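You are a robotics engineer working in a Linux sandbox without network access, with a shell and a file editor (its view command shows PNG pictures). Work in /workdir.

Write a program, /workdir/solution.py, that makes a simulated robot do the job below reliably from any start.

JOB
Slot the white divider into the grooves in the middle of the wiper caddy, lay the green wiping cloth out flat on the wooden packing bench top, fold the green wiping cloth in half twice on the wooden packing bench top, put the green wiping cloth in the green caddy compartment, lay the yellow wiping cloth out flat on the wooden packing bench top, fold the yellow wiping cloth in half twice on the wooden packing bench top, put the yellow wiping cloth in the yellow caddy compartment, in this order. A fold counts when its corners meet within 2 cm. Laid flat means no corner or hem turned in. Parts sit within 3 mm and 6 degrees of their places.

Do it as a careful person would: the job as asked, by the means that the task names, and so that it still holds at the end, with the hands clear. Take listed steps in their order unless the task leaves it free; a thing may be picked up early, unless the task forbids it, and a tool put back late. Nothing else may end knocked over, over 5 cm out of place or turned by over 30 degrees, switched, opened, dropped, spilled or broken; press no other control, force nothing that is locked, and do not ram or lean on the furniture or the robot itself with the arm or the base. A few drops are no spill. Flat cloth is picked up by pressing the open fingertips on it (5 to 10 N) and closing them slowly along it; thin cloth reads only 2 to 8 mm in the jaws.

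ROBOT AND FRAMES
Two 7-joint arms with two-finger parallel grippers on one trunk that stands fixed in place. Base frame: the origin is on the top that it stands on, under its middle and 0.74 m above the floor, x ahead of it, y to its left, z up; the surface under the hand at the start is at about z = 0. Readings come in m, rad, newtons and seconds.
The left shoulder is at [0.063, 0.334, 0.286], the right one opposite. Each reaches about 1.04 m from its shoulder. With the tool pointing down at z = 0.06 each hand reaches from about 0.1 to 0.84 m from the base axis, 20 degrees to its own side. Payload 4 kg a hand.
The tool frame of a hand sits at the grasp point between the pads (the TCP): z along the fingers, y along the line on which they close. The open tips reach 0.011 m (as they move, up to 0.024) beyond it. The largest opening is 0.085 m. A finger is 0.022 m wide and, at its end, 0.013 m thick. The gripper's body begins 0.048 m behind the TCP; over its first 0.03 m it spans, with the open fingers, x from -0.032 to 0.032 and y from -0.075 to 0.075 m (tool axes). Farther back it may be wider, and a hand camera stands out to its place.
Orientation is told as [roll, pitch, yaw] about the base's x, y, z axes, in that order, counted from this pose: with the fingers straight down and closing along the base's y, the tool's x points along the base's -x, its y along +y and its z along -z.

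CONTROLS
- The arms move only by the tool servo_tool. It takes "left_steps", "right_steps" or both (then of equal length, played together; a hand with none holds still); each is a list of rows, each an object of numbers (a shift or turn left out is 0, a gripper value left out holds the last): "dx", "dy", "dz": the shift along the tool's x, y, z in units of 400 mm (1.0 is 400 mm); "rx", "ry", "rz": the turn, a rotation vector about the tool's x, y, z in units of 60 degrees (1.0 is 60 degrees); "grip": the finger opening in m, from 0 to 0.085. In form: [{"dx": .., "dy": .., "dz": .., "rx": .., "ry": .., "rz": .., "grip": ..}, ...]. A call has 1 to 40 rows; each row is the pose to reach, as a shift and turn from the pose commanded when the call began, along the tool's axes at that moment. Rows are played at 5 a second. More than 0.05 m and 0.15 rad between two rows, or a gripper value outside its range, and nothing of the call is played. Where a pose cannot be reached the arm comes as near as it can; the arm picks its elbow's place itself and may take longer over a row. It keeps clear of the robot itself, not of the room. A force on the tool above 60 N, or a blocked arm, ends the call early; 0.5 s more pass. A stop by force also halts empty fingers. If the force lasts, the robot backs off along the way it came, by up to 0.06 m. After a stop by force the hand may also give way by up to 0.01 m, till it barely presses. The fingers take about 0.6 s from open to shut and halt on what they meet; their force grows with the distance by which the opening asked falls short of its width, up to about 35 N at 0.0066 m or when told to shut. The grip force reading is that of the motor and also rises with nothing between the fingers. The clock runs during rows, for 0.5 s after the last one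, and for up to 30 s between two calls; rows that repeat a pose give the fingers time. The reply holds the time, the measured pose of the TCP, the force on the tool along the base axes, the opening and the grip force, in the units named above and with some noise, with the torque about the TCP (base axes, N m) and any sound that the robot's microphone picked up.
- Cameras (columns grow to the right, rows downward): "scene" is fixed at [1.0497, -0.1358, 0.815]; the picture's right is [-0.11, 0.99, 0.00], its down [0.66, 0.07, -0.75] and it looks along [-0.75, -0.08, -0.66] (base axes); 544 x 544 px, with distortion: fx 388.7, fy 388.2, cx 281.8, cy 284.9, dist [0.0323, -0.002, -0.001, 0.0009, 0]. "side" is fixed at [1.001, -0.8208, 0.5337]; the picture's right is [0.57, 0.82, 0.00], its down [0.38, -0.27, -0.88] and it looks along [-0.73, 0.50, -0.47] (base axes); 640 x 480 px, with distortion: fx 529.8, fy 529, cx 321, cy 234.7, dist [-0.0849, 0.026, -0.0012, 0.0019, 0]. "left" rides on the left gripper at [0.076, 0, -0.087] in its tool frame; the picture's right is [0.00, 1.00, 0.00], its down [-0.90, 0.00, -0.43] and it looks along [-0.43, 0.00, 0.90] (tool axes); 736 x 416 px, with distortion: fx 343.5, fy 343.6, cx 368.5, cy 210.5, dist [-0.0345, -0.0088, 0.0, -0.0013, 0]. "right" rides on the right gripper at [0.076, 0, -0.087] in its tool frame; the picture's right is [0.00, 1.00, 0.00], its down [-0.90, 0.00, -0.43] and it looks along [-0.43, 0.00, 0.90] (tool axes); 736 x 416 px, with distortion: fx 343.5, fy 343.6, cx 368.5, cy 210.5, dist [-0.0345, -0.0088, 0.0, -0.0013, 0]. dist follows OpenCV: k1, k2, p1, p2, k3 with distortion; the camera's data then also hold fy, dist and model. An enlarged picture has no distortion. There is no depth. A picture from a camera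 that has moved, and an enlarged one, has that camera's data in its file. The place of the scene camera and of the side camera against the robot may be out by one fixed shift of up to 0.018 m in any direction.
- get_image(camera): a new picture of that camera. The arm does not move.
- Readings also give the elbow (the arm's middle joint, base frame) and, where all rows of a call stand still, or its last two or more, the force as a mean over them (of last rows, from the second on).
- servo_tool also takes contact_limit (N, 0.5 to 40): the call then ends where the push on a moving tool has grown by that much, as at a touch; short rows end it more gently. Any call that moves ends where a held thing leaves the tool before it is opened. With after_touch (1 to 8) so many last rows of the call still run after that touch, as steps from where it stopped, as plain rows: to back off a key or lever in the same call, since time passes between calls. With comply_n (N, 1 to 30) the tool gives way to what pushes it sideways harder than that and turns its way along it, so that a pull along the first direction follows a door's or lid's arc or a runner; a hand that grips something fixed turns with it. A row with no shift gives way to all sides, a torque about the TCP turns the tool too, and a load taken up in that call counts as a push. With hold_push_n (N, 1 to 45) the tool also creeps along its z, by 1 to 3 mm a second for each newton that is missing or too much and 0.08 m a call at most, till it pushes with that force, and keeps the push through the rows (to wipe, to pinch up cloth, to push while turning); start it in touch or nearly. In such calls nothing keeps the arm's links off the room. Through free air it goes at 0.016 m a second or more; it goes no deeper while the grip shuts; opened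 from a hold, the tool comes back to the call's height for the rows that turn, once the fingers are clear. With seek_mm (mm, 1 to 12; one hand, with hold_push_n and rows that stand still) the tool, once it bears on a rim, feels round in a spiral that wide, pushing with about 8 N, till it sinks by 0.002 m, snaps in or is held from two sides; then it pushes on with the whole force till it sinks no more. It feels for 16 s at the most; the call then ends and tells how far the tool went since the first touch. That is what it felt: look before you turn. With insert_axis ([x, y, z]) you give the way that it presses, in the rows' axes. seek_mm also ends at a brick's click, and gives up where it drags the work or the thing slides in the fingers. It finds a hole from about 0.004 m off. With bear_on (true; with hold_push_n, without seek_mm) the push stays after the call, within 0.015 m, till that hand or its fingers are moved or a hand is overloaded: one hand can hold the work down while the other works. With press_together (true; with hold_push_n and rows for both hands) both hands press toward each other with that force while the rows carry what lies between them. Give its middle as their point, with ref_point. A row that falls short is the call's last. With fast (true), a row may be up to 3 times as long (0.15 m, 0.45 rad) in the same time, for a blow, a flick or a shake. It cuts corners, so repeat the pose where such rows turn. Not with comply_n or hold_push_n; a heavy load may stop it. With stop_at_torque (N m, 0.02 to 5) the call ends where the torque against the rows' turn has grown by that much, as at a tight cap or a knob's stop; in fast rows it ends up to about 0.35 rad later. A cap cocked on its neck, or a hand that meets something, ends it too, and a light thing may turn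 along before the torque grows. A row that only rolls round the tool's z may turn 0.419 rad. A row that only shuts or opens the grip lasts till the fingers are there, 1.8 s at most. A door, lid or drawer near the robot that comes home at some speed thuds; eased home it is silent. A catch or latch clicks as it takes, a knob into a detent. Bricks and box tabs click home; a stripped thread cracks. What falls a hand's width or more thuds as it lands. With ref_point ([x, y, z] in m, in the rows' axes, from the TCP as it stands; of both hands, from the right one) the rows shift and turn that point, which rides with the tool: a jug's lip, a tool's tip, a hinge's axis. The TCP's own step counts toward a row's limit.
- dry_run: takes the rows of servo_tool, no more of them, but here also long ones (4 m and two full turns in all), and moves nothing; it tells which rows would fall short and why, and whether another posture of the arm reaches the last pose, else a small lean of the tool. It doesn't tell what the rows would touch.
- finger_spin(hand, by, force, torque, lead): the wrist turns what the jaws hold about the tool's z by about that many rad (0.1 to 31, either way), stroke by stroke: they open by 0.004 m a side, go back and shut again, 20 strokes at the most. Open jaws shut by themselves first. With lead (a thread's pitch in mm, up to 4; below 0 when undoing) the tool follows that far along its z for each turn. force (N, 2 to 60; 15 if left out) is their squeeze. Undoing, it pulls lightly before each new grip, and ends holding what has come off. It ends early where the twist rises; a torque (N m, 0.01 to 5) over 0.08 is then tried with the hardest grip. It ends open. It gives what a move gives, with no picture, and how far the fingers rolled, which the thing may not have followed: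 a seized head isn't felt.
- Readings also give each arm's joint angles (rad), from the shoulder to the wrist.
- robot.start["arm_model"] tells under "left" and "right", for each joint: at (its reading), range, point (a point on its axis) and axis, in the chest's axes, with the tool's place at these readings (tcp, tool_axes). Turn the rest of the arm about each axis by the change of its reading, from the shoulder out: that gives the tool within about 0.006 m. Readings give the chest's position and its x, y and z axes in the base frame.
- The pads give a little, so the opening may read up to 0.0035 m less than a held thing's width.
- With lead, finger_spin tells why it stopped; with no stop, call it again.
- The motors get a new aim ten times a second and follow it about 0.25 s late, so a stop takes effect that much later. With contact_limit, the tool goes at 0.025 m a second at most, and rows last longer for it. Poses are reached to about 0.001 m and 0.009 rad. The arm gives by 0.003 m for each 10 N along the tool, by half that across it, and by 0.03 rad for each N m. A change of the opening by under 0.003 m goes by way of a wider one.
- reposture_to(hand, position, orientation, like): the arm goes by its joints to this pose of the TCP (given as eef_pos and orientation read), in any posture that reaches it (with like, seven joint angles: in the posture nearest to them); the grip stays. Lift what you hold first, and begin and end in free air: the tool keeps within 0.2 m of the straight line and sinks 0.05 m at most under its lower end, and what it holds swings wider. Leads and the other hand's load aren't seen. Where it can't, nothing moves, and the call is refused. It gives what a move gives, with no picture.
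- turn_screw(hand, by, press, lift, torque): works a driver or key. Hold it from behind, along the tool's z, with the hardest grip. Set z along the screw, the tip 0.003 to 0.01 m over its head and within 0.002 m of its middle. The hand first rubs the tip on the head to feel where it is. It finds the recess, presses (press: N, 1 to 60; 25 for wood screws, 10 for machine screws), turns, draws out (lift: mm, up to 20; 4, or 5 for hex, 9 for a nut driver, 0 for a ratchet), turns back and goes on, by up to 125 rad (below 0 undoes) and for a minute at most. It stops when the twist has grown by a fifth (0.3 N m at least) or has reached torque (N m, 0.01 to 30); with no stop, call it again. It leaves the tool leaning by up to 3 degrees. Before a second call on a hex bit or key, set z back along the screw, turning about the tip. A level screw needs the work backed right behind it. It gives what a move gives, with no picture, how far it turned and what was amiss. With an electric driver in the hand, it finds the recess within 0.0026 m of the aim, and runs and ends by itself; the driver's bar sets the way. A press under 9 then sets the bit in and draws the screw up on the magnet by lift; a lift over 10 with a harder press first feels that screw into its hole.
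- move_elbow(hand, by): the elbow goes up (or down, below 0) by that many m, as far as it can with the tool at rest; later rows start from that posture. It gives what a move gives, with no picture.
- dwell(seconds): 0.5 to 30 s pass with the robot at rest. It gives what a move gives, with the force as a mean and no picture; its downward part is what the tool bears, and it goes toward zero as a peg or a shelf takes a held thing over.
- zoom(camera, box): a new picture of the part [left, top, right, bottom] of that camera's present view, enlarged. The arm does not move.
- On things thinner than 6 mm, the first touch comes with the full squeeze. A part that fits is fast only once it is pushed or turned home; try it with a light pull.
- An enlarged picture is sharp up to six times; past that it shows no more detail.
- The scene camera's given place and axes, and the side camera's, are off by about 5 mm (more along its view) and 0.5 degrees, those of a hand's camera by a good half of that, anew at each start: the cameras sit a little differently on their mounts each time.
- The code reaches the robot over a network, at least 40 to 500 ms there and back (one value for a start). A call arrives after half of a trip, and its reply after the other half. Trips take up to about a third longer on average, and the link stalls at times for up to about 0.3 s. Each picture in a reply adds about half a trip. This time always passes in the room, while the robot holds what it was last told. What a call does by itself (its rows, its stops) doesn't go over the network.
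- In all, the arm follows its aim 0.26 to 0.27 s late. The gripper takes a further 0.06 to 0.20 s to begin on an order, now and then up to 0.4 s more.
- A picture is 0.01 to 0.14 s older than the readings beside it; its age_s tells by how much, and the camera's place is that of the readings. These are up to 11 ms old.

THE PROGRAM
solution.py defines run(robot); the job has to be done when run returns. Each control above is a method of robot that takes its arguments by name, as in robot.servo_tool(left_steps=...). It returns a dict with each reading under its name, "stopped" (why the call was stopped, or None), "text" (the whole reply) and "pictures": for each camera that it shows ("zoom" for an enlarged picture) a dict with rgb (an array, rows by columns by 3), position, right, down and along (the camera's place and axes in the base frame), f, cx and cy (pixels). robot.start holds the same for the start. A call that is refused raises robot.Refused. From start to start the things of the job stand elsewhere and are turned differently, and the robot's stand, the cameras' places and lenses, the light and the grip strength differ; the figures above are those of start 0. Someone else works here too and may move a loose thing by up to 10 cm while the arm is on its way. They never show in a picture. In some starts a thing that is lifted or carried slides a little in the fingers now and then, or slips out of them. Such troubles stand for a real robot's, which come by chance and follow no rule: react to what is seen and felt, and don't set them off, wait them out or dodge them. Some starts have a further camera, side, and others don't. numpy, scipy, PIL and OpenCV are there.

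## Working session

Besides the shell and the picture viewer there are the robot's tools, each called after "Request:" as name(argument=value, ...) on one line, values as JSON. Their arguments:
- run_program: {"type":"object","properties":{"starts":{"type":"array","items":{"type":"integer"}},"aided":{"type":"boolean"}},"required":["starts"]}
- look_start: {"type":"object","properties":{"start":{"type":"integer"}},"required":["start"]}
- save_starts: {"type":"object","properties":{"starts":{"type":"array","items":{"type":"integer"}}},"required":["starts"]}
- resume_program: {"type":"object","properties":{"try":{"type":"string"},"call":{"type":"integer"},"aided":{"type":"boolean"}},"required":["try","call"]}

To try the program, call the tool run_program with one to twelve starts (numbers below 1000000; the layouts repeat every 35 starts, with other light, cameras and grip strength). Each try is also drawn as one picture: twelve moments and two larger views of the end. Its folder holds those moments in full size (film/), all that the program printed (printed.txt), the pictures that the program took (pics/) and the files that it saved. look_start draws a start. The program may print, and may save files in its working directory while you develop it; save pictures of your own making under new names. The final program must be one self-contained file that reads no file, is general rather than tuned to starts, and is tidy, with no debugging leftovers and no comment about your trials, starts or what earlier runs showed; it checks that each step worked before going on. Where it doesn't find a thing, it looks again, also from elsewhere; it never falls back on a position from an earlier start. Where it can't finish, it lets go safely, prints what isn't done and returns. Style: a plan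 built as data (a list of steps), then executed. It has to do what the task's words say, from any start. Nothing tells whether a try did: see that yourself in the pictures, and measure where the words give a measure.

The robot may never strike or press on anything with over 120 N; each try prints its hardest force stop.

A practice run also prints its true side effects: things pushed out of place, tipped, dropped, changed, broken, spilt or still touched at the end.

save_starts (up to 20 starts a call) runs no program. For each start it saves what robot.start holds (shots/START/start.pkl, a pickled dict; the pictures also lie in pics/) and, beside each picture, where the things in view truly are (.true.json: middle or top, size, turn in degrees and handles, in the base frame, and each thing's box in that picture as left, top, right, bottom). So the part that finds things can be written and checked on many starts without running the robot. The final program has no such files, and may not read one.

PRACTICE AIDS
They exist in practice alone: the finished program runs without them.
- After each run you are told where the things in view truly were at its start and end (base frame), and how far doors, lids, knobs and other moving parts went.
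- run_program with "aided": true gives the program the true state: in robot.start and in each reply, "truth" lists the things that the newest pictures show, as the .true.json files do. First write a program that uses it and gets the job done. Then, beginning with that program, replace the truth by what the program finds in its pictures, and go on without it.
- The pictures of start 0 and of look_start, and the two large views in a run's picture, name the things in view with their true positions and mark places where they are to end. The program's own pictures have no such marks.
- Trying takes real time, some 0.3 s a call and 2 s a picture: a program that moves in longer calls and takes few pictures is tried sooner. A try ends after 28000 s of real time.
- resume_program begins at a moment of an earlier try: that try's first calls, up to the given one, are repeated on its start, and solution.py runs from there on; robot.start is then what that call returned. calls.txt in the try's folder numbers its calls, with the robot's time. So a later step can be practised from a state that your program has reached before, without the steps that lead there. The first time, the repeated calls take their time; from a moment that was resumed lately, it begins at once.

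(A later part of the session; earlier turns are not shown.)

View /workdir/view/a.png

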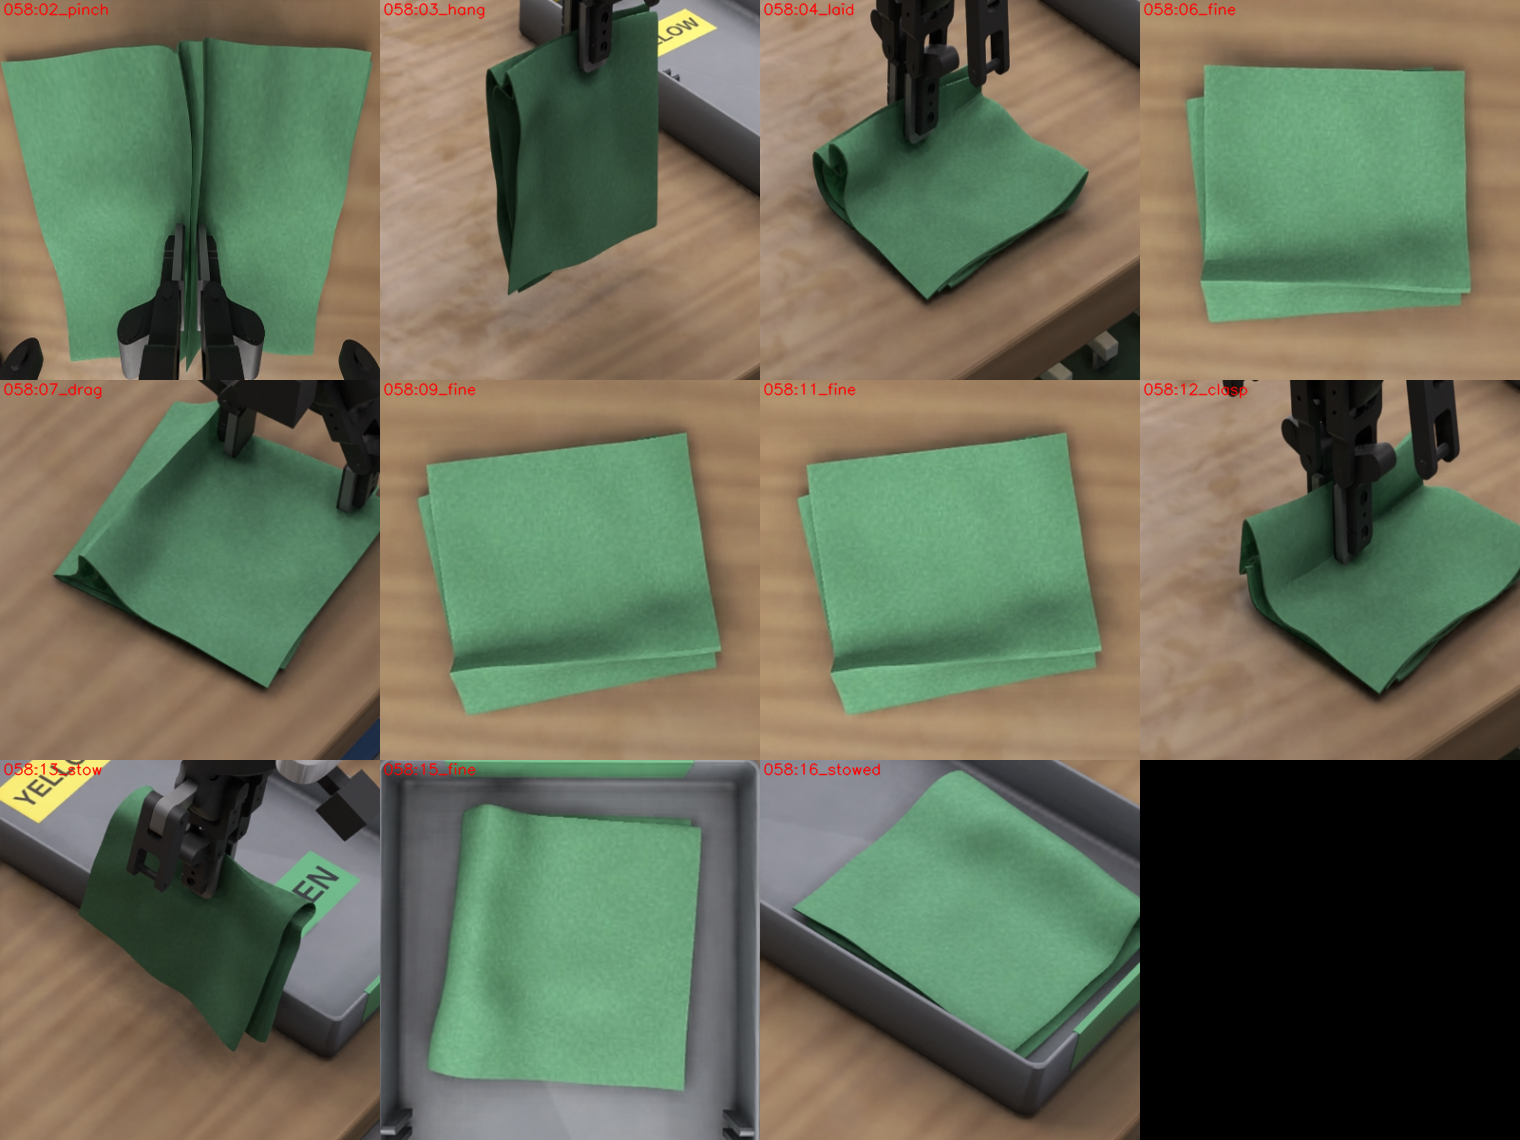

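```bash
cd /workdir; wc -l src/*.py; cat src/a_core.py
```

```text
  277 src/a_core.py
  337 src/b_vision.py
  530 src/c_job.py
   36 src/d_plan.py
   54 src/z_dev.py
 1234 total
"""Slots the divider into the wiper caddy, then lays out, folds and stows the green and the yellow cloth."""
from contextlib import suppress

import cv2
import numpy as np
from scipy import ndimage
from scipy.spatial.transform import Rotation as Rot

HANDS = ("left", "right")
SHOULDER = {"left": np.array([0.06, 0.33, 0.286]), "right": np.array([0.06, -0.33, 0.286])}
FINGERS_DOWN = np.diag([-1.0, 1.0, -1.0])
UP = np.array([0.0, 0.0, 1.0])
TIP = 0.024                                    # shut fingertips beyond the TCP
WRIST = 0.31 + TIP                             # wrist joint behind the fingertips
UPPER_ARM, FOREARM = 0.421, 0.314
CAMERA = np.array([0.076, 0.0, -0.087 - TIP])  # hand camera from the fingertips, tool axes
CAMERA_ROOM = 0.16                             # between two hands with a camera between them
WIDE = 0.085
EMPTY = 0.0007                                 # shut jaws that read less hold nothing

CADDY = np.array([0.372, 0.186])
RIM = 0.04
DIVIDER = np.array([0.178, 0.016, 0.036])
SIDE = 0.274                                   # of a cloth
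PINCH = 0.042                                  # opening with which cloth is pinched
DEEP_PINCH = 0.066                             # the same, where two layers have to come up
DEEP_PINCHES = ((0.066, 4), (0.075, 2), (0.066, 7), (0.085, 3), (0.075, 10))  # openings and pushes, tried in turn
CORNER_GAP = 0.016                             # that a fold may show
BITE = 0.052                                   # of folded cloth that is pushed up between the fingers
TILT = 0.08
INSET = np.array([0.013, 0.028])               # of a pinch from a corner: along the hem, and across it
ROUNDS = 14                                    # of unfolding, at most
WOOD = np.array([-0.19, 0.25])                 # chroma of the bench top


class Trouble(Exception):
    """A step did not work out."""


# ---------------------------------------------------------------- geometry

def unit(v):
    return np.asarray(v, float) / max(np.linalg.norm(v), 1e-12)


def distance(a, b):
    return float(np.linalg.norm(np.asarray(a) - b))


def heading(v):
    return float(np.arctan2(v[1], v[0]))


def along(angle):
    return np.array([np.cos(angle), np.sin(angle)])


def at(xy, z=0.0):
    return np.array([xy[0], xy[1], z], float)


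def wrap(angle, period=2 * np.pi):
    return (angle + period / 2) % period - period / 2


def cross(a, b):
    return a[..., 0] * b[..., 1] - a[..., 1] * b[..., 0]


def turned(angle):
    return Rot.from_rotvec([0, 0, angle]).as_matrix()


def bearing(hand, p):
    return heading(np.asarray(p)[:2] - SHOULDER[hand][:2])


class Pose:
    """The place of the shut fingertips. They point down, are turned by yaw, then lean toward `lean` by its length."""

    def __init__(self, p, yaw, lean=(0.0, 0.0)):
        self.p, self.yaw, self.lean = np.array(p, float), float(yaw), np.array(lean, float)
        self.R = Rot.from_rotvec([self.lean[1], -self.lean[0], 0]).as_matrix() @ turned(self.yaw) @ FINGERS_DOWN
        self.tcp = self.p - TIP * self.R[:, 2]

    @staticmethod
    def of(tcp, R, near):
        lean = unit(R[:2, 2]) * np.arccos(np.clip(-R[2, 2], -1, 1))
        upright = Rot.from_rotvec([-lean[1], lean[0], 0]).as_matrix() @ R @ FINGERS_DOWN
        return Pose(tcp + TIP * R[:, 2], near + wrap(heading(upright[:, 0]) - near), lean)

    def to(self, p):
        return Pose(p, self.yaw, self.lean)

    def by(self, shift):
        return self.to(self.p + shift)

    def mix(self, other, s):
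        return Pose(*(a + s * (b - a) for a, b in ((self.p, other.p), (self.yaw, other.yaw), (self.lean, other.lean))))

    def angle_to(self, other):
        return float(Rot.from_matrix(self.R.T @ other.R).magnitude())


def stretch(hand, pose):
    """How far the wrist is from the shoulder."""
    return distance(pose.p - WRIST * pose.R[:, 2], SHOULDER[hand])


def within_reach(hand, pose):
    """The pose, leaned out or in just so far that the wrist is in the arm's range."""
    out = along(bearing(hand, pose.p))
    for extra in sorted(np.arange(-1.2, 1.2, 0.02), key=abs):
        trial = Pose(pose.p, pose.yaw, pose.lean + extra * out)
        if 0.253 < stretch(hand, trial) < 0.71:
            return trial
    return pose


def jaw_yaw(hand, p, closing, near=None):
    """Of the two yaws that close the jaws along that heading, the one that suits the wrist."""
    near = bearing(hand, p) + np.pi if near is None else near
    return near + wrap(closing + np.pi / 2 - near, np.pi)


def splay(places):
    """Leans for hands at those places: where they are close together, they lean apart to make room for a camera."""
    if len(places) == 1:
        return {h: np.zeros(2) for h in places}
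    line = (places["left"] - places["right"])[:2]
    need = np.clip((CAMERA_ROOM - np.linalg.norm(line)) / 0.12, 0, 0.66)
    right = max(need / 2, min(need, 0.2))
    return {"left": -unit(line) * (need - right), "right": unit(line) * right}


def shortfall(opening):
    """How far open fingertips stay behind shut ones."""
    return float(np.interp(opening, [0, 0.03, 0.05, 0.07, 0.085], [0, 0.0005, 0.003, 0.0075, 0.013]))


def overhead(hand, xy, height, facing):
    """The pose that has the hand's camera at that height over xy, the top of its picture toward `facing`.
    Near the trunk the camera stays farther ahead and looks back."""
    ahead = max((0.3 if abs(xy[1] - SHOULDER[hand][1]) < 0.25 else 0.2) - xy[0], 0)
    pose = Pose(at(xy, height) + (ahead, 0, 0), facing + np.pi, along(facing) * 0.24 - (np.arctan2(ahead, height), 0))
    return within_reach(hand, pose.by(-pose.R @ CAMERA))


def hand_outline(pose, opening):
    """The outermost points of fingers, gripper body and camera."""
    sizes = ((0.011, opening / 2 + 0.013, 0), (0.018, opening / 2 + 0.025, -0.04), (0.032, 0.075, -0.072))
    points = [(a * x, b * y, z) for x, y, z in sizes for a in (1, -1) for b in (1, -1)]
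    points += [CAMERA + (0.02, b * 0.03, 0.015) for b in (1, -1)]
    return pose.p + np.array(points) @ pose.R.T


# ---------------------------------------------------------------- the robot

class Bot:
    """Moves the hands by poses in the base frame and takes corrected pictures."""

    def __init__(self, robot):
        self.robot, self.last = robot, robot.start
        self.aim, self.gains, self.bias = {}, {}, {}
        self.shut = set()
        for hand in HANDS:
            self.aim[hand] = self.pose(hand)

    def pose(self, hand):
        tcp = np.array(self.last[hand + "_eef_pos"], float)
        R = Rot.from_euler("xyz", self.last[hand + "_orientation"]).as_matrix() @ FINGERS_DOWN
        q = self.last[hand + "_joint angles"]
        roll = (q[6] + q[4] * np.cos(q[5])) * (1 if hand == "right" else -1)
        return Pose.of(tcp, R, self.aim[hand].yaw if hand in self.aim else bearing(hand, tcp) + np.pi + roll)

    def gap(self, hand):
        return self.last[hand + "_finger_gap"]

    def holds(self, *hands):
        return all(hand in self.shut and self.gap(hand) > EMPTY for hand in hands)

    def rows(self, hand, path):
        start, rows = self.aim[hand], []
        for pose, opening in path:
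            shift = start.R.T @ (pose.tcp - start.tcp) / 0.4
            turn = Rot.from_matrix(start.R.T @ pose.R).as_rotvec() / np.radians(60)
            rows.append(dict(zip(("dx", "dy", "dz", "rx", "ry", "rz"), map(float, (*shift, *turn)))))
            if opening is not None:
                rows[-1]["grip"] = float(np.clip(opening, 0, WIDE))
        return rows

    def play(self, paths, **options):
        """Plays lists of (pose, opening), one for each hand. Tells whether a touch that was asked for ended them."""
        first, count = 0, len(next(iter(paths.values())))
        while first < count:
            end = first + 1
            while end < min(count, first + 40) and all(self.aim[h].angle_to(paths[h][end][0]) < 2.9 for h in paths):
                end += 1
            steps = {h + "_steps": self.rows(h, paths[h][first:end]) for h in paths}
            self.last = self.robot.servo_tool(**steps, **options)
            stopped, short = self.last["stopped"], False
            for hand in paths:
                (goal, opening), got = paths[hand][end - 1], self.pose(hand)
                miss, twist = distance(got.p, goal.p), got.angle_to(goal)
                self.aim[hand] = got
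                short |= not options and (miss > 0.025 or twist > 0.2)
                if opening is not None:
                    (self.shut.discard if opening else self.shut.add)(hand)
                if (stopped and "contact_limit" not in options) or (not options and (miss > 0.012 or twist > 0.08)):  # dev
                    note(self, f"  !{hand} p={r3(got.p)} miss={miss:.3f} {twist:.2f} f={self.last[hand + '_ft_force']} gap={self.gap(hand)} q={np.round(self.last[hand + '_joint angles'], 2).tolist()} {stopped}")  # dev
            if stopped and "left the tool" in stopped:
                if not self.shut & set(paths):
                    done = min(range(first, end), key=lambda k: sum(distance(paths[h][k][0].p, self.aim[h].p) for h in paths))
                    return self.move(*({h: paths[h][k] for h in paths} for k in range(min(done + 1, count - 1), count)), step=0.048, **options)
            elif stopped and "contact_limit" in options:
                return True
            if stopped or short:
                raise Trouble(stopped or "an arm fell short of its pose")
            first = end
        return False

    def move(self, *legs, step=0.044, hold=0, **options):
        """Goes straight from leg to leg. A leg maps hands to a pose, or to a pose and an opening."""
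        now = {h: self.aim[h] for h in HANDS if any(h in leg for leg in legs)}
        paths = {h: [] for h in now}
        for leg in legs:
            goals = {h: leg.get(h, now[h]) for h in now}
            goals = {h: g if isinstance(g, tuple) else (g, None) for h, g in goals.items()}
            n = 1
            for h, (goal, _) in goals.items():
                turn = np.hypot(goal.yaw - now[h].yaw, distance(goal.lean, now[h].lean))
                n = max(n, int(np.ceil(max(distance(goal.p, now[h].p) / step, turn / 0.14))))
            while any(now[h].mix(g, k / n).angle_to(now[h].mix(g, (k + 1) / n)) > 0.145
                      for h, (g, _) in goals.items() for k in range(n)):
                n += 1
            for h, (goal, opening) in goals.items():
                paths[h] += [(now[h].mix(goal, (k + 1) / n), opening) for k in range(n)]
                now[h] = goal
        return self.play({h: path + path[-1:] * hold for h, path in paths.items()}, **options)

    def grip(self, opening, *hands):
        self.move({h: (self.aim[h], opening) for h in hands})

    def rise(self, height, *hands):
        self.move({h: within_reach(h, self.aim[h].by(UP * max(height - self.aim[h].p[2], 0))) for h in hands})

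    def settle(self, hand):
        """Brings an elbow that has wandered sideways back over its arm."""
        q, pose = np.array(self.last[hand + "_joint angles"]), self.pose(hand)
        if abs(q[2]) < 0.5:
            return
        wrist = pose.p - WRIST * pose.R[:, 2] - SHOULDER[hand]
        span = np.linalg.norm(wrist)
        lift = np.arccos(wrist[2] / span) - np.arccos(np.clip((UPPER_ARM ** 2 + span ** 2 - FOREARM ** 2) / (2 * UPPER_ARM * span), -1, 1))
        swing = heading(wrist) * (1 if hand == "right" else -1)
        like = [swing, lift, 0, q[3], 0, np.pi - lift - q[3], q[6] + q[4] * np.cos(q[5])]
        try:
            self.last = self.robot.reposture_to(hand=hand, position=self.last[hand + "_eef_pos"],
                                                orientation=self.last[hand + "_orientation"], like=list(map(float, like)))
            self.aim[hand] = self.pose(hand)
        except self.robot.Refused:
            self.last = self.robot.move_elbow(hand=hand, by=0.2)
        note(self, "settle", hand, np.round(q, 1).tolist(), np.round(like, 1).tolist(), np.round(self.last[hand + "_joint angles"], 1).tolist())  # dev

    def picture(self, camera, box=None):
        if box is None:
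            pic = self.robot.get_image(camera=camera)["pictures"][camera]
        else:
            pic = self.robot.zoom(camera=camera, box=box)["pictures"]["zoom"]
        return {**pic, "rgb": (pic["rgb"] * self.gains.get(camera, 1)).astype(np.uint8),
                "position": pic["position"] - self.bias.get(camera, np.zeros(3)) @ camera_axes(pic)}

    def calibrate(self, camera, pic, error):
        """Takes up a level error in what that picture showed."""
        self.bias[camera] = self.bias.get(camera, 0) + camera_axes(pic) @ at(error)
```

```bash
cd /workdir; cat src/c_job.py | sed -n 1,420p
```

```text
# ---------------------------------------------------------------- the job

class Job:
    """The steps of the job. Each one looks at its result and raises Trouble where that is not right."""

    def __init__(self, robot):
        self.bot = Bot(robot)
        self.where, self.half = {}, {}
        self.work = self.view = None

    # ------------------------------------------------------------ finding things

    def survey(self):
        """Finds the caddy and the cloths, and sets both hand cameras right by the bench's colour and the caddy's rim."""
        bot = self.bot
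        for shift in ((0, 0), (0.05, -0.2), (0, 0.2)):
            spots = {"left": np.add((0.35, 0.22), shift), "right": np.add((0.33, -0.45), shift)}
            bot.move({h: (overhead(h, spots[h], 0.6, 0), WIDE) for h in HANDS})
            pics, bot.gains = {}, {}
            for h in HANDS:
                pic = bot.picture(h)
                bot.gains[h] = white_balance(pic, spots[h] * (1, 0.5))
                pics[h] = {**pic, "rgb": (pic["rgb"] * bot.gains[h]).astype(np.uint8)}
            score, centre, angle = best_match(pics["left"], spots["left"], RIM, 0.55, caddy_score)
            if score > 0.7:
                break
        else:
            raise Trouble("the caddy was not found")
        self.where = {colour: spot_cloth(pics["right"], spots["right"], colour) for colour in COLOURS}
        found = []
        for side in (-1, 1):
            bot.move({"left": overhead("left", centre, 0.34, angle - side * np.pi / 2)}, hold=1)
            pic = bot.picture("left")
            found.append(measure_caddy(pic, centre, angle))
        self.place_caddy((found[0][0] + found[1][0]) / 2, (found[0][1] + found[1][1]) / 2)
        bot.calibrate("left", pic, found[1][0] - self.caddy)
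        self.half = {colour: label_side(pic, self.caddy, self.angle, colour) for colour in COLOURS}
        pic = self.look_down("right", self.caddy, 0.4, self.angle + np.pi / 2)
        bot.calibrate("right", pic, measure_caddy(pic, self.caddy, self.angle)[0] - self.caddy)
        self.edge = front_edge(pic, np.array([self.caddy[0] + 0.1, self.wall - 0.06]))
        places = {side: np.array([self.edge - 0.16, self.caddy[1] + side * (self.caddy[1] - self.wall + 0.182)]) for side in (1, -1)}
        self.side = 1 if abs(places[1][1]) < abs(places[-1][1]) and bench_share(pics["left"], places[1]) > 0.8 else -1
        self.work = places[self.side]
        note(bot, "caddy", r3(self.caddy), r3(self.angle), "edge", r3(self.edge), r3(self.work), r3(bench_share(pics["left"], places[1])), "bias", {h: r3(v) for h, v in bot.bias.items()})  # dev

    def place_caddy(self, centre, angle):
        self.caddy, self.angle = centre, angle
        self.axes = np.array([along(angle), along(angle + np.pi / 2)])
        self.wall = centre[1] - np.abs(self.axes[:, 1]) @ CADDY / 2

    def view_caddy(self):
        """A close picture of the caddy, from which its place is taken anew."""
        pic = self.look_down("left", self.caddy, 0.34, self.angle - np.pi / 2)
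        self.place_caddy(*measure_caddy(pic, self.caddy, self.angle))
        return pic

    def find_caddy_again(self):
        pic = self.look_down("left", self.caddy, 0.55, 0)
        self.place_caddy(*best_match(pic, self.caddy, RIM, 0.36, caddy_score)[1:])
        self.view_caddy()
        note(self.bot, "caddy", r3(self.caddy), r3(self.angle))  # dev

    @staticmethod
    def parked(hand):
        """Where a hand waits while the other one works."""
        return Pose((0.5, 0.55 if hand == "left" else -0.38, 0.32), np.pi + 0.6)

    def look_down(self, hand, spot, height, facing, box=None):
        """A picture from that hand's camera, with the other hand out of the way."""
        self.bot.move({h: (overhead(h, spot, height, facing) if h == hand else self.parked(h), WIDE) for h in HANDS}, hold=1)
        pic = self.bot.picture(hand, box)
        for h in HANDS:
            self.bot.settle(h)
        return pic

    def look_over(self, spot, height, box=None):
        if spot[1] > 0.12:
            return self.look_down("left", spot, height, np.pi / 2 if spot[1] < 0.3 else 0, box)
        return self.look_down("right", spot, height, 0, box)

    def search(self, colour):
        for y in (-0.5, -0.1, 0.25):
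            spot = np.array([0.33, self.caddy[1] + y])
            found = spot_cloth(self.look_over(spot, 0.6), spot, colour)
            if found is not None:
                return found
        raise Trouble(f"the {colour} cloth was not found")

    def look(self, colour, z=0.002, first=0.5):
        """A view from above with the whole cloth in it."""
        for height in (first, 0.55, 0.6, 0.6, 0.6):
            spot = self.search(colour) if self.where[colour] is None else self.where[colour]
            pic = self.look_over(spot, height, [118, 0, 618, 283])
            view = Lying(pic, colour, spot, z)
            self.where[colour] = view.centre if view.found else None
            if view.found and view.whole:
                self.view = view
                draw(self.bot, view, colour[0])  # dev
                fine(pic, view, z, colour)  # dev
                return view
        raise Trouble(f"the {colour} cloth could not be seen whole")

    def is_clear(self, pose, opening):
        """Whether a hand in that pose keeps off the caddy's walls, the divider and the robot's feet."""
        points = hand_outline(pose, opening)
        x, y = np.abs((points[points[:, 2] < RIM + 0.006, :2] - self.caddy) @ self.axes.T).T
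        outside = (x > CADDY[0] / 2 + 0.008) | (y > CADDY[1] / 2 + 0.008)
        inside = (x > 0.016) & (x < CADDY[0] / 2 - 0.012) & (y < CADDY[1] / 2 - 0.012)
        feet = np.array([*(SHOULDER[h][:2] for h in HANDS), (0, 0)])
        return (outside.all() or inside.all()) and np.linalg.norm(points[:, None, :2] - feet, axis=-1).min() > 0.09

    # ------------------------------------------------------------ the divider

    def find_divider(self):
        for shift in ((0, 0.15), (0.08, -0.1), (-0.05, 0.3)):
            pic = self.look_down("left", self.caddy + shift, 0.55, 0)
            score, centre, angle = best_match(pic, self.caddy, 0.03, 0.48, divider_score)
            if score > 35:
                return centre, angle
        raise Trouble("the divider was not found")

    def size_up_divider(self, centre, angle, z):
        out = bearing("left", centre)
        self.bot.move({"left": (overhead("left", centre, 0.34, out + wrap(angle + np.pi / 2 - out, np.pi)), WIDE)}, hold=1)
        found = measure_divider(self.bot.picture("left"), centre, angle, z)
        note(self.bot, "divider", np.round(np.r_[found[0], np.degrees(found[1]), found[2:]], 4).tolist())  # dev
        return found

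    def take_divider(self):
        """Grasps the standing divider by its middle. Gives the grab, and the length that the divider showed."""
        bot = self.bot
        centre, angle, length, _ = self.size_up_divider(*self.find_divider(), DIVIDER[2])
        if abs(length - DIVIDER[0]) > 0.012:
            raise Trouble("the divider does not look right")
        grab = Pose(at(centre, 0.012), jaw_yaw("left", centre, angle + np.pi / 2))
        bot.move({"left": (grab.by(0.11 * UP), 0.045)})
        again = measure_divider(bot.picture("left"), centre, angle)
        if distance(again[0], centre) > 0.004 or abs(wrap(again[1] - angle, np.pi)) > 0.05:
            raise Trouble("the divider has moved")
        bot.move({"left": grab.by(0.036 * UP)})
        if bot.move({"left": grab}, contact_limit=5):
            raise Trouble("the fingers met something on their way to the divider")
        bot.grip(0, "left")
        if abs(bot.gap("left") - DIVIDER[1]) > 0.006:
            bot.grip(0.045, "left")
            raise Trouble("the divider was missed")
        return grab, length

    def slot_divider(self):
        bot = self.bot
        grab, length = self.take_divider()
        try:
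            self.lower_into_grooves(grab)
        except Trouble:
            if bot.holds("left"):
                bot.rise(0.085, "left")
                bot.move({"left": grab.by(0.075 * UP)}, {"left": grab.by(0.03 * UP)}, step=0.03)
                bot.move({"left": grab.by(-0.004 * UP)}, contact_limit=12)
            raise
        finally:
            bot.grip(0.035, "left")
            bot.rise(0.1, "left")
        pic = self.view_caddy()
        centre, angle, seen, _ = measure_divider(pic, self.caddy, self.angle + np.pi / 2, RIM)
        note(bot, "seated", np.round(np.r_[centre - self.caddy, wrap(angle - self.angle - np.pi / 2, np.pi), seen - length], 4).tolist())  # dev
        if distance(centre, self.caddy) > 0.003 or abs(wrap(angle - self.angle - np.pi / 2, np.pi)) > 0.05 or abs(seen - length) > 0.005:
            raise Trouble("the divider does not sit in its grooves")

    def lower_into_grooves(self, grab):
        """One end goes in first and is eased against its wall, which lines the other end up."""
        bot, way = self.bot, self.axes[1]
        slot = Pose(at(self.caddy, 0.016), jaw_yaw("left", self.caddy, self.angle))

        def over(shift, aside, z, tilt=0.0):
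            return {"left": Pose(slot.p + at((aside, shift) @ self.axes, z), slot.yaw, -way * tilt)}

        bot.move({"left": grab.by(0.072 * UP)}, over(-0.003, 0, 0.068, 0.045), step=0.03)
        for aside in (0, -0.0018, 0.0018):
            bot.move(over(-0.003, aside, 0.048, 0.045), hold=1)
            if bot.move(over(-0.003, aside, 0.0365, 0.045), contact_limit=6):
                note(bot, "in touch", r3(bot.aim["left"].p))  # dev
                continue
            bot.move(over(0.002, aside, 0.0365, 0.045), step=0.002, hold=1)
            bot.move(over(0.0015, aside, 0.031), over(0.0005, aside, 0.02), over(0.0005, aside, -0.004), contact_limit=8)
            note(bot, "in", r3(bot.aim["left"].p), bot.last["left_ft_force"])  # dev
            if bot.aim["left"].p[2] > slot.p[2] + 0.004:
                stuck, swings = bot.aim["left"], 0.025 * np.sin(np.linspace(0, 2 * np.pi, 25))
                bot.play({"left": [(Pose(stuck.p + at(self.axes[0] * s * DIVIDER[0] / 2), stuck.yaw + s), None) for s in swings]}, hold_push_n=7)
                bot.move(over(0, aside, -0.004), contact_limit=8)
                note(bot, "in wiggled", r3(bot.aim["left"].p), bot.last["left_ft_force"])  # dev
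            if bot.aim["left"].p[2] < slot.p[2] + 0.004:
                return
            break
        raise Trouble("the divider did not go down in its grooves")

    # ------------------------------------------------------------ handling cloth

    def pinch_pose(self, hand, spot, closing, near=None, leaning=(0.0, 0.0)):
        """Both fingertips on the bench about that spot, or None where the hand cannot get there."""
        side, yaw = np.array([-closing[1], closing[0]]), jaw_yaw(hand, spot, heading(closing), near)
        for lean in sorted(np.arange(-0.54, 0.55, 0.02), key=lambda lean: abs(lean - side @ leaning)):
            pose = Pose(at(spot + np.clip(lean / 20, -0.006, 0.006) * side, 0.011 * abs(np.sin(lean))), yaw, side * lean)
            if 0.252 < stretch(hand, pose) and stretch(hand, pose.by(0.03 * UP)) < 0.722 and self.is_clear(pose, PINCH):
                return pose
        return None

    def pinch_pair(self, spots, closings, turn=0.0):
        """Pinch poses for both hands that leave the wrists room to carry the cloth to the work place, or None."""
        def strain(yaw):
            return max(abs(yaw + t - np.pi - bearing(h, p)) for h in HANDS for p, t in ((spots[h], 0), (self.work, turn)))

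        line = unit(spots["left"] - spots["right"])
        leans = splay({"left": spots["left"] - 0.012 * line, "right": spots["right"]})
        yaw = min(heading(line) + np.pi * np.arange(-1, 4), key=strain)
        grabs = {h: self.pinch_pose(h, spots[h], closings[h], yaw, leans[h]) for h in HANDS}
        crowded = any(distance(spots[a], SHOULDER[b][:2]) < 0.21 for a, b in (HANDS, HANDS[::-1]))
        if None in grabs.values() or strain(yaw) > 2.85 or crowded:
            return None
        left, right = (grabs[h].p[:2] - 0.12 * grabs[h].lean for h in HANDS)
        return grabs if (left - right) @ line > CAMERA_ROOM - 0.008 else None

    def approach(self, grabs, opening):
        """Brings the fingertips to just above those poses."""
        def above(pose, z):
            return pose.by(z * UP + pose.R[:, 2] * shortfall(opening))

        idle = {h: self.parked(h) for h in HANDS if not self.bot.holds(h)}
        self.bot.move(idle | {h: (within_reach(h, above(g, 0.1)), opening) for h, g in grabs.items()},
                      *({h: above(g, z) for h, g in grabs.items()} for z in (0.04, 0.02, 0.008)))

    def pinch(self, grabs, opening=PINCH, push=8, creep=(0.0, 0.0)):
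        """Presses the open fingertips on the cloth and closes them slowly, while the hands shift by `creep`."""
        bot = self.bot
        if grabs is None or None in grabs.values():
            raise Trouble("the cloth is out of reach")
        self.approach(grabs, opening)
        bot.play({h: [(bot.aim[h].by(-0.004 * UP), opening)] * 6 for h in grabs}, hold_push_n=push)
        stages = np.r_[np.linspace(0, 1, round(opening / 0.005) + 1)[1:], 1]
        bot.play({h: [(bot.aim[h].by(at(creep) * s), opening * (1 - s)) for s in stages] for h in grabs}, hold_push_n=push)
        bot.move({h: (bot.aim[h], 0) for h in grabs}, hold=1)
        note(bot, "pinch", [(h[0], r3(bot.aim[h].p), r3(grabs[h].lean), bot.gap(h)) for h in grabs])  # dev
        if not bot.holds(*grabs):
            bot.grip(opening, *grabs)
            raise Trouble("a pinch missed the cloth")

    def carry(self, held, *stops, step=0.03, hold=0):
        """Moves held poses as one body: their middle to each (x, y, z) in turn, turned by a fourth value if given."""
        middle, legs = np.mean([pose.p for pose in held.values()], 0), []
        for stop in stops:
            turn = sum(stop[3:])
            places = {h: stop[:3] + turned(turn) @ at(pose.p - middle) for h, pose in held.items()}
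            legs.append({h: within_reach(h, Pose(places[h], held[h].yaw + turn, lean)) for h, lean in splay(places).items()})
        self.bot.move(*legs, step=step, hold=hold)
        if not self.bot.holds(*held):
            raise Trouble("the cloth slipped out of the fingers")

    def shake(self, *hands):
        """Shakes the hanging cloth up and down to loosen its folds."""
        bot = self.bot
        bot.play({h: [(within_reach(h, bot.aim[h].by(z * UP)), 0) for z in (0.11, 0) * 3 + (0, 0)] for h in hands}, fast=True)

    def held(self, *hands):
        return {h: self.bot.aim[h] for h in hands}

    def draw_in(self, held, length, margin, low):
        """Hangs cloth of that length beyond the bench's front edge and draws it in over it, which opens out its corners."""
        y, top = self.work[1], max(pose.p[2] for pose in held.values())
        self.carry(held, (self.edge + 0.043, y, top), step=0.04, hold=2)
        path = ((-0.043, 0.92 * length), (0.33 * length, 0.54 * length), (0.8 * length, low + 0.016), (length + margin, low))
        self.carry(held, *((self.edge - back, y, z) for back, z in path), step=0.027, hold=1)

    def draw_out(self, held):
        """Lays the hanging cloth down from the back of the work place to its front."""
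        end = self.edge - 0.057
        self.carry(held, (end - 0.3, self.work[1], 0.28), step=0.04, hold=2)
        path = ((0.3, 0.26), (0.22, 0.23), (0.12, 0.125), (0.03, 0.045), (0, 0.03))
        self.carry(held, *((end - back, self.work[1], z) for back, z in path), step=0.027, hold=1)

    def spread(self, poses, way, strokes):
        """Presses the fingertips on the bench and plays strokes of (opening, shift along `way`)."""
        def pressed(pose, gap, shift):
            return pose.to(at(pose.p[:2] + way * shift, 0.011 * np.sin(np.linalg.norm(pose.lean)) - 0.001 - shortfall(gap))), gap

        self.bot.play({h: [pressed(pose, *s) for s in (strokes[0], *strokes, strokes[-1])] for h, pose in poses.items()})
        note(self.bot, "spread", [(r3(self.bot.aim[h].p[2]), self.bot.last[h + "_ft_force"][2]) for h in poses])  # dev
        self.bot.rise(0.12, *poses)

    def smooth_out(self, way, *hands):
        """Lets go at the bench: the margin is laid down ahead, and the opening fingers smooth the pinched crest out."""
        bot = self.bot
        bot.move(*({h: bot.aim[h].to(at(bot.aim[h].p[:2] - way * back, z)) for h in hands} for back, z in ((0.004, 0.014), (0.01, 0.005))))
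        strokes = [(0, 0), (0, 0.007), (0, 0.014)] + [(gap, 0.014 + gap / 2) for gap in np.linspace(0.007, 0.056, 8)]
        room = max(s for s in np.linspace(0, 1, 6) if not s or all(stretch(h, bot.aim[h].by(at(way * 0.04 * s))) > 0.235 for h in hands))
        self.spread(self.held(*hands), way, [(gap, shift * room) for gap, shift in strokes])

    def iron(self, place, way):
        """Holds the cloth with one finger and strokes a crease out with the other one. Tells whether there was room."""
        start = place - 0.028 * way
        for width in (0.08, 0.068, 0.056):
            for hand in sorted(HANDS, key=lambda h: abs(distance(start, SHOULDER[h][:2]) - 0.45)):
                pose = self.pinch_pose(hand, start, way)
                end = pose and pose.by(at(way * width / 2))
                if pose and self.is_clear(end, width) and 0.245 < stretch(hand, end) < 0.725:
                    note(self.bot, "IRON", hand, r3(way), width)  # dev
                    mark({hand: pose})  # dev
                    self.approach({hand: pose}, 0.004)
                    self.spread({hand: pose}, way, [(gap, gap / 2) for gap in np.linspace(0.004, width, 10)])
                    return True
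        return False

    def drop(self, way, *hands):
        """Opens the fingers just above the bench and draws them off the cloth."""
        bot = self.bot
        bot.grip(0.035, *hands)
        bot.move(*({h: within_reach(h, bot.aim[h].by(at(way * 0.015, z))) for h in hands} for z in (0.02, 0.12)))

    def let_go(self):
        """Puts down whatever the hands hold and takes them up."""
        bot = self.bot
        for hand in HANDS:
            if not bot.holds(hand):
                with suppress(Trouble):
                    if hand in bot.shut:
                        bot.grip(0.05, hand)
                    bot.rise(0.15, hand)
                    bot.move({hand: self.parked(hand)})
        holding = [h for h in HANDS if bot.holds(h)]
        with suppress(Trouble):
            if any(bot.aim[h].p[2] > 0.13 or bot.aim[h].p[0] > self.edge - 0.03 for h in holding):
                bot.rise(0.42, *holding)
                self.draw_in(self.held(*holding), SIDE, 0.04, 0.04)
        for hand in holding:
            with suppress(Trouble):
                bot.grip(0.05, hand)
                bot.rise(0.18, hand)
        for hand in HANDS:
            bot.settle(hand)

    # ------------------------------------------------------------ laying a cloth out flat

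    def lay_flat(self, colour):
        """Unfolds the cloth round by round: by one edge while it is a heap, then by a hem, and at last by strokes."""
        avoid, spin, strokes = [], 0.0, 0
        for _ in range(ROUNDS):
            view = self.look(colour)
            if self.is_flat(view) and self.fold_grabs(view):
                note(self.bot, "FLAT")  # dev
                return
            try:
                strokes += 1
                crease = strokes < 3 and self.choose_crease(view)
                if crease and self.iron(*crease):
                    continue
                hem = self.choose_hem(view, avoid, spin)
                grabs, strokes = hem[0] if hem else self.choose_edge(view, avoid), 0
                avoid += [grab.p[:2] for grab in grabs.values()]
                self.pinch(grabs)
                self.where[colour] = self.work
                if hem:
                    self.lay_by_hem(*hem[1:], bunched=view.area < 0.85 * SIDE ** 2)
                else:
                    self.trail(*grabs)
                avoid, spin = [self.bot.aim[h].p[:2] for h in grabs], hem[1] if hem else 0.0
            except Trouble as trouble:
                note(self.bot, "TROUBLE", trouble)  # dev
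                self.let_go()
        raise Trouble(f"the {colour} cloth would not lie flat")

    @staticmethod
    def is_flat(view):
        size, (stray, blunt) = view.box()[2], view.misfit()
        square = np.abs(size - SIDE).max() < 0.012 and np.ptp(size) < 0.009 and stray < 0.009 and blunt < 0.011
        return square and view.tips()[0][0] < 0.0065 and view.relief() < 0.3

    @staticmethod
    def choose_crease(view):
        """The place of a crease or a curled corner that a stroke may take out, and the stroke's way, or None."""
        if view.area < 0.88 * SIDE ** 2 or view.box()[2].min() < SIDE - 0.035:
            return None
        (missing, tip, out), (place, way) = view.tips()[0], view.lump()
        if view.relief() > 0.22:
            at_corner = missing > 0.0065 and distance(place, tip) < 0.035
            outward = np.linalg.norm(view.outline - place - 0.03 * way, axis=1).min() < 0.035
            return (place, out) if at_corner else (place, way) if outward and view.misfit()[1] < 0.04 else None
        return (tip - 0.01 * out, out) if 0.0065 < missing < 0.016 and view.misfit()[0] < 0.012 else None

    def choose_hem(self, view, avoid, spin):
        """The best hem that both hands can take: their grabs, the turn that sets it along y, and the way to draw it.
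        A cloth that is nearly flat goes round by quarter turns, so that each hem in its turn trails over the bench's edge."""
        options = []
        for flaw, *ends in view.hems():
            tried = [sum(distance(end[0], spot) < 0.055 for spot in avoid) for end in ends]
            for left, right in (ends, ends[::-1]):
                line = left[0] - right[0]
                turn, way = wrap(np.pi / 2 - heading(line)), np.sign(cross(line, left[2]))
                cost = flaw + 0.8 * way + 0.5 * sum(tried) + 2.5 * min(tried)
                if view.area < 0.8 * SIDE ** 2:
                    cost += 0.4 * abs(turn)
                else:
                    cost += 2.0 * (way > 0) + 1.2 * (abs(turn) < 0.8) + 0.7 * (turn * spin < -1)
                if abs(turn) < 1.9 and cost < 12.5:
                    options.append((cost, dict(zip(HANDS, (left, right))), turn, way))
        for cost, ends, turn, way in sorted(options, key=lambda option: option[0]):
            spots = {h: tip + INSET @ (u, v) for h, (tip, u, v) in ends.items()}
            grabs = min(map(view.room_at, spots.values())) > 0.03 and self.pinch_pair(spots, {h: end[2] for h, end in ends.items()}, turn)
            if grabs:
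                note(self.bot, "RELAY cost", r3(cost), "span", r3(distance(*(e[0] for e in ends.values()))), "turn", r3(turn), "way", way)  # dev
                mark(grabs)  # dev
                return grabs, turn, way
        return None

    def choose_edge(self, view, avoid):
        """A grab for one hand alone: on a smooth piece of the cloth's edge, or else in its middle."""
        places = [(30, view.centre, along(angle)) for angle in np.arange(4) * np.pi / 4]
        for index in range(0, len(view.outline), 8):
            site = view.edge(index, 1)
            u, v = site.ways(1)
            places.append((site.flaw, site.tip + 0.022 * u + 0.015 * v, u))
        for flaw, spot, u in sorted(places, key=lambda place: place[0] + 40 * (view.room_at(place[1]) < 0.035)
                                    + 3 * sum(distance(place[1], other) < 0.05 for other in avoid)):
```

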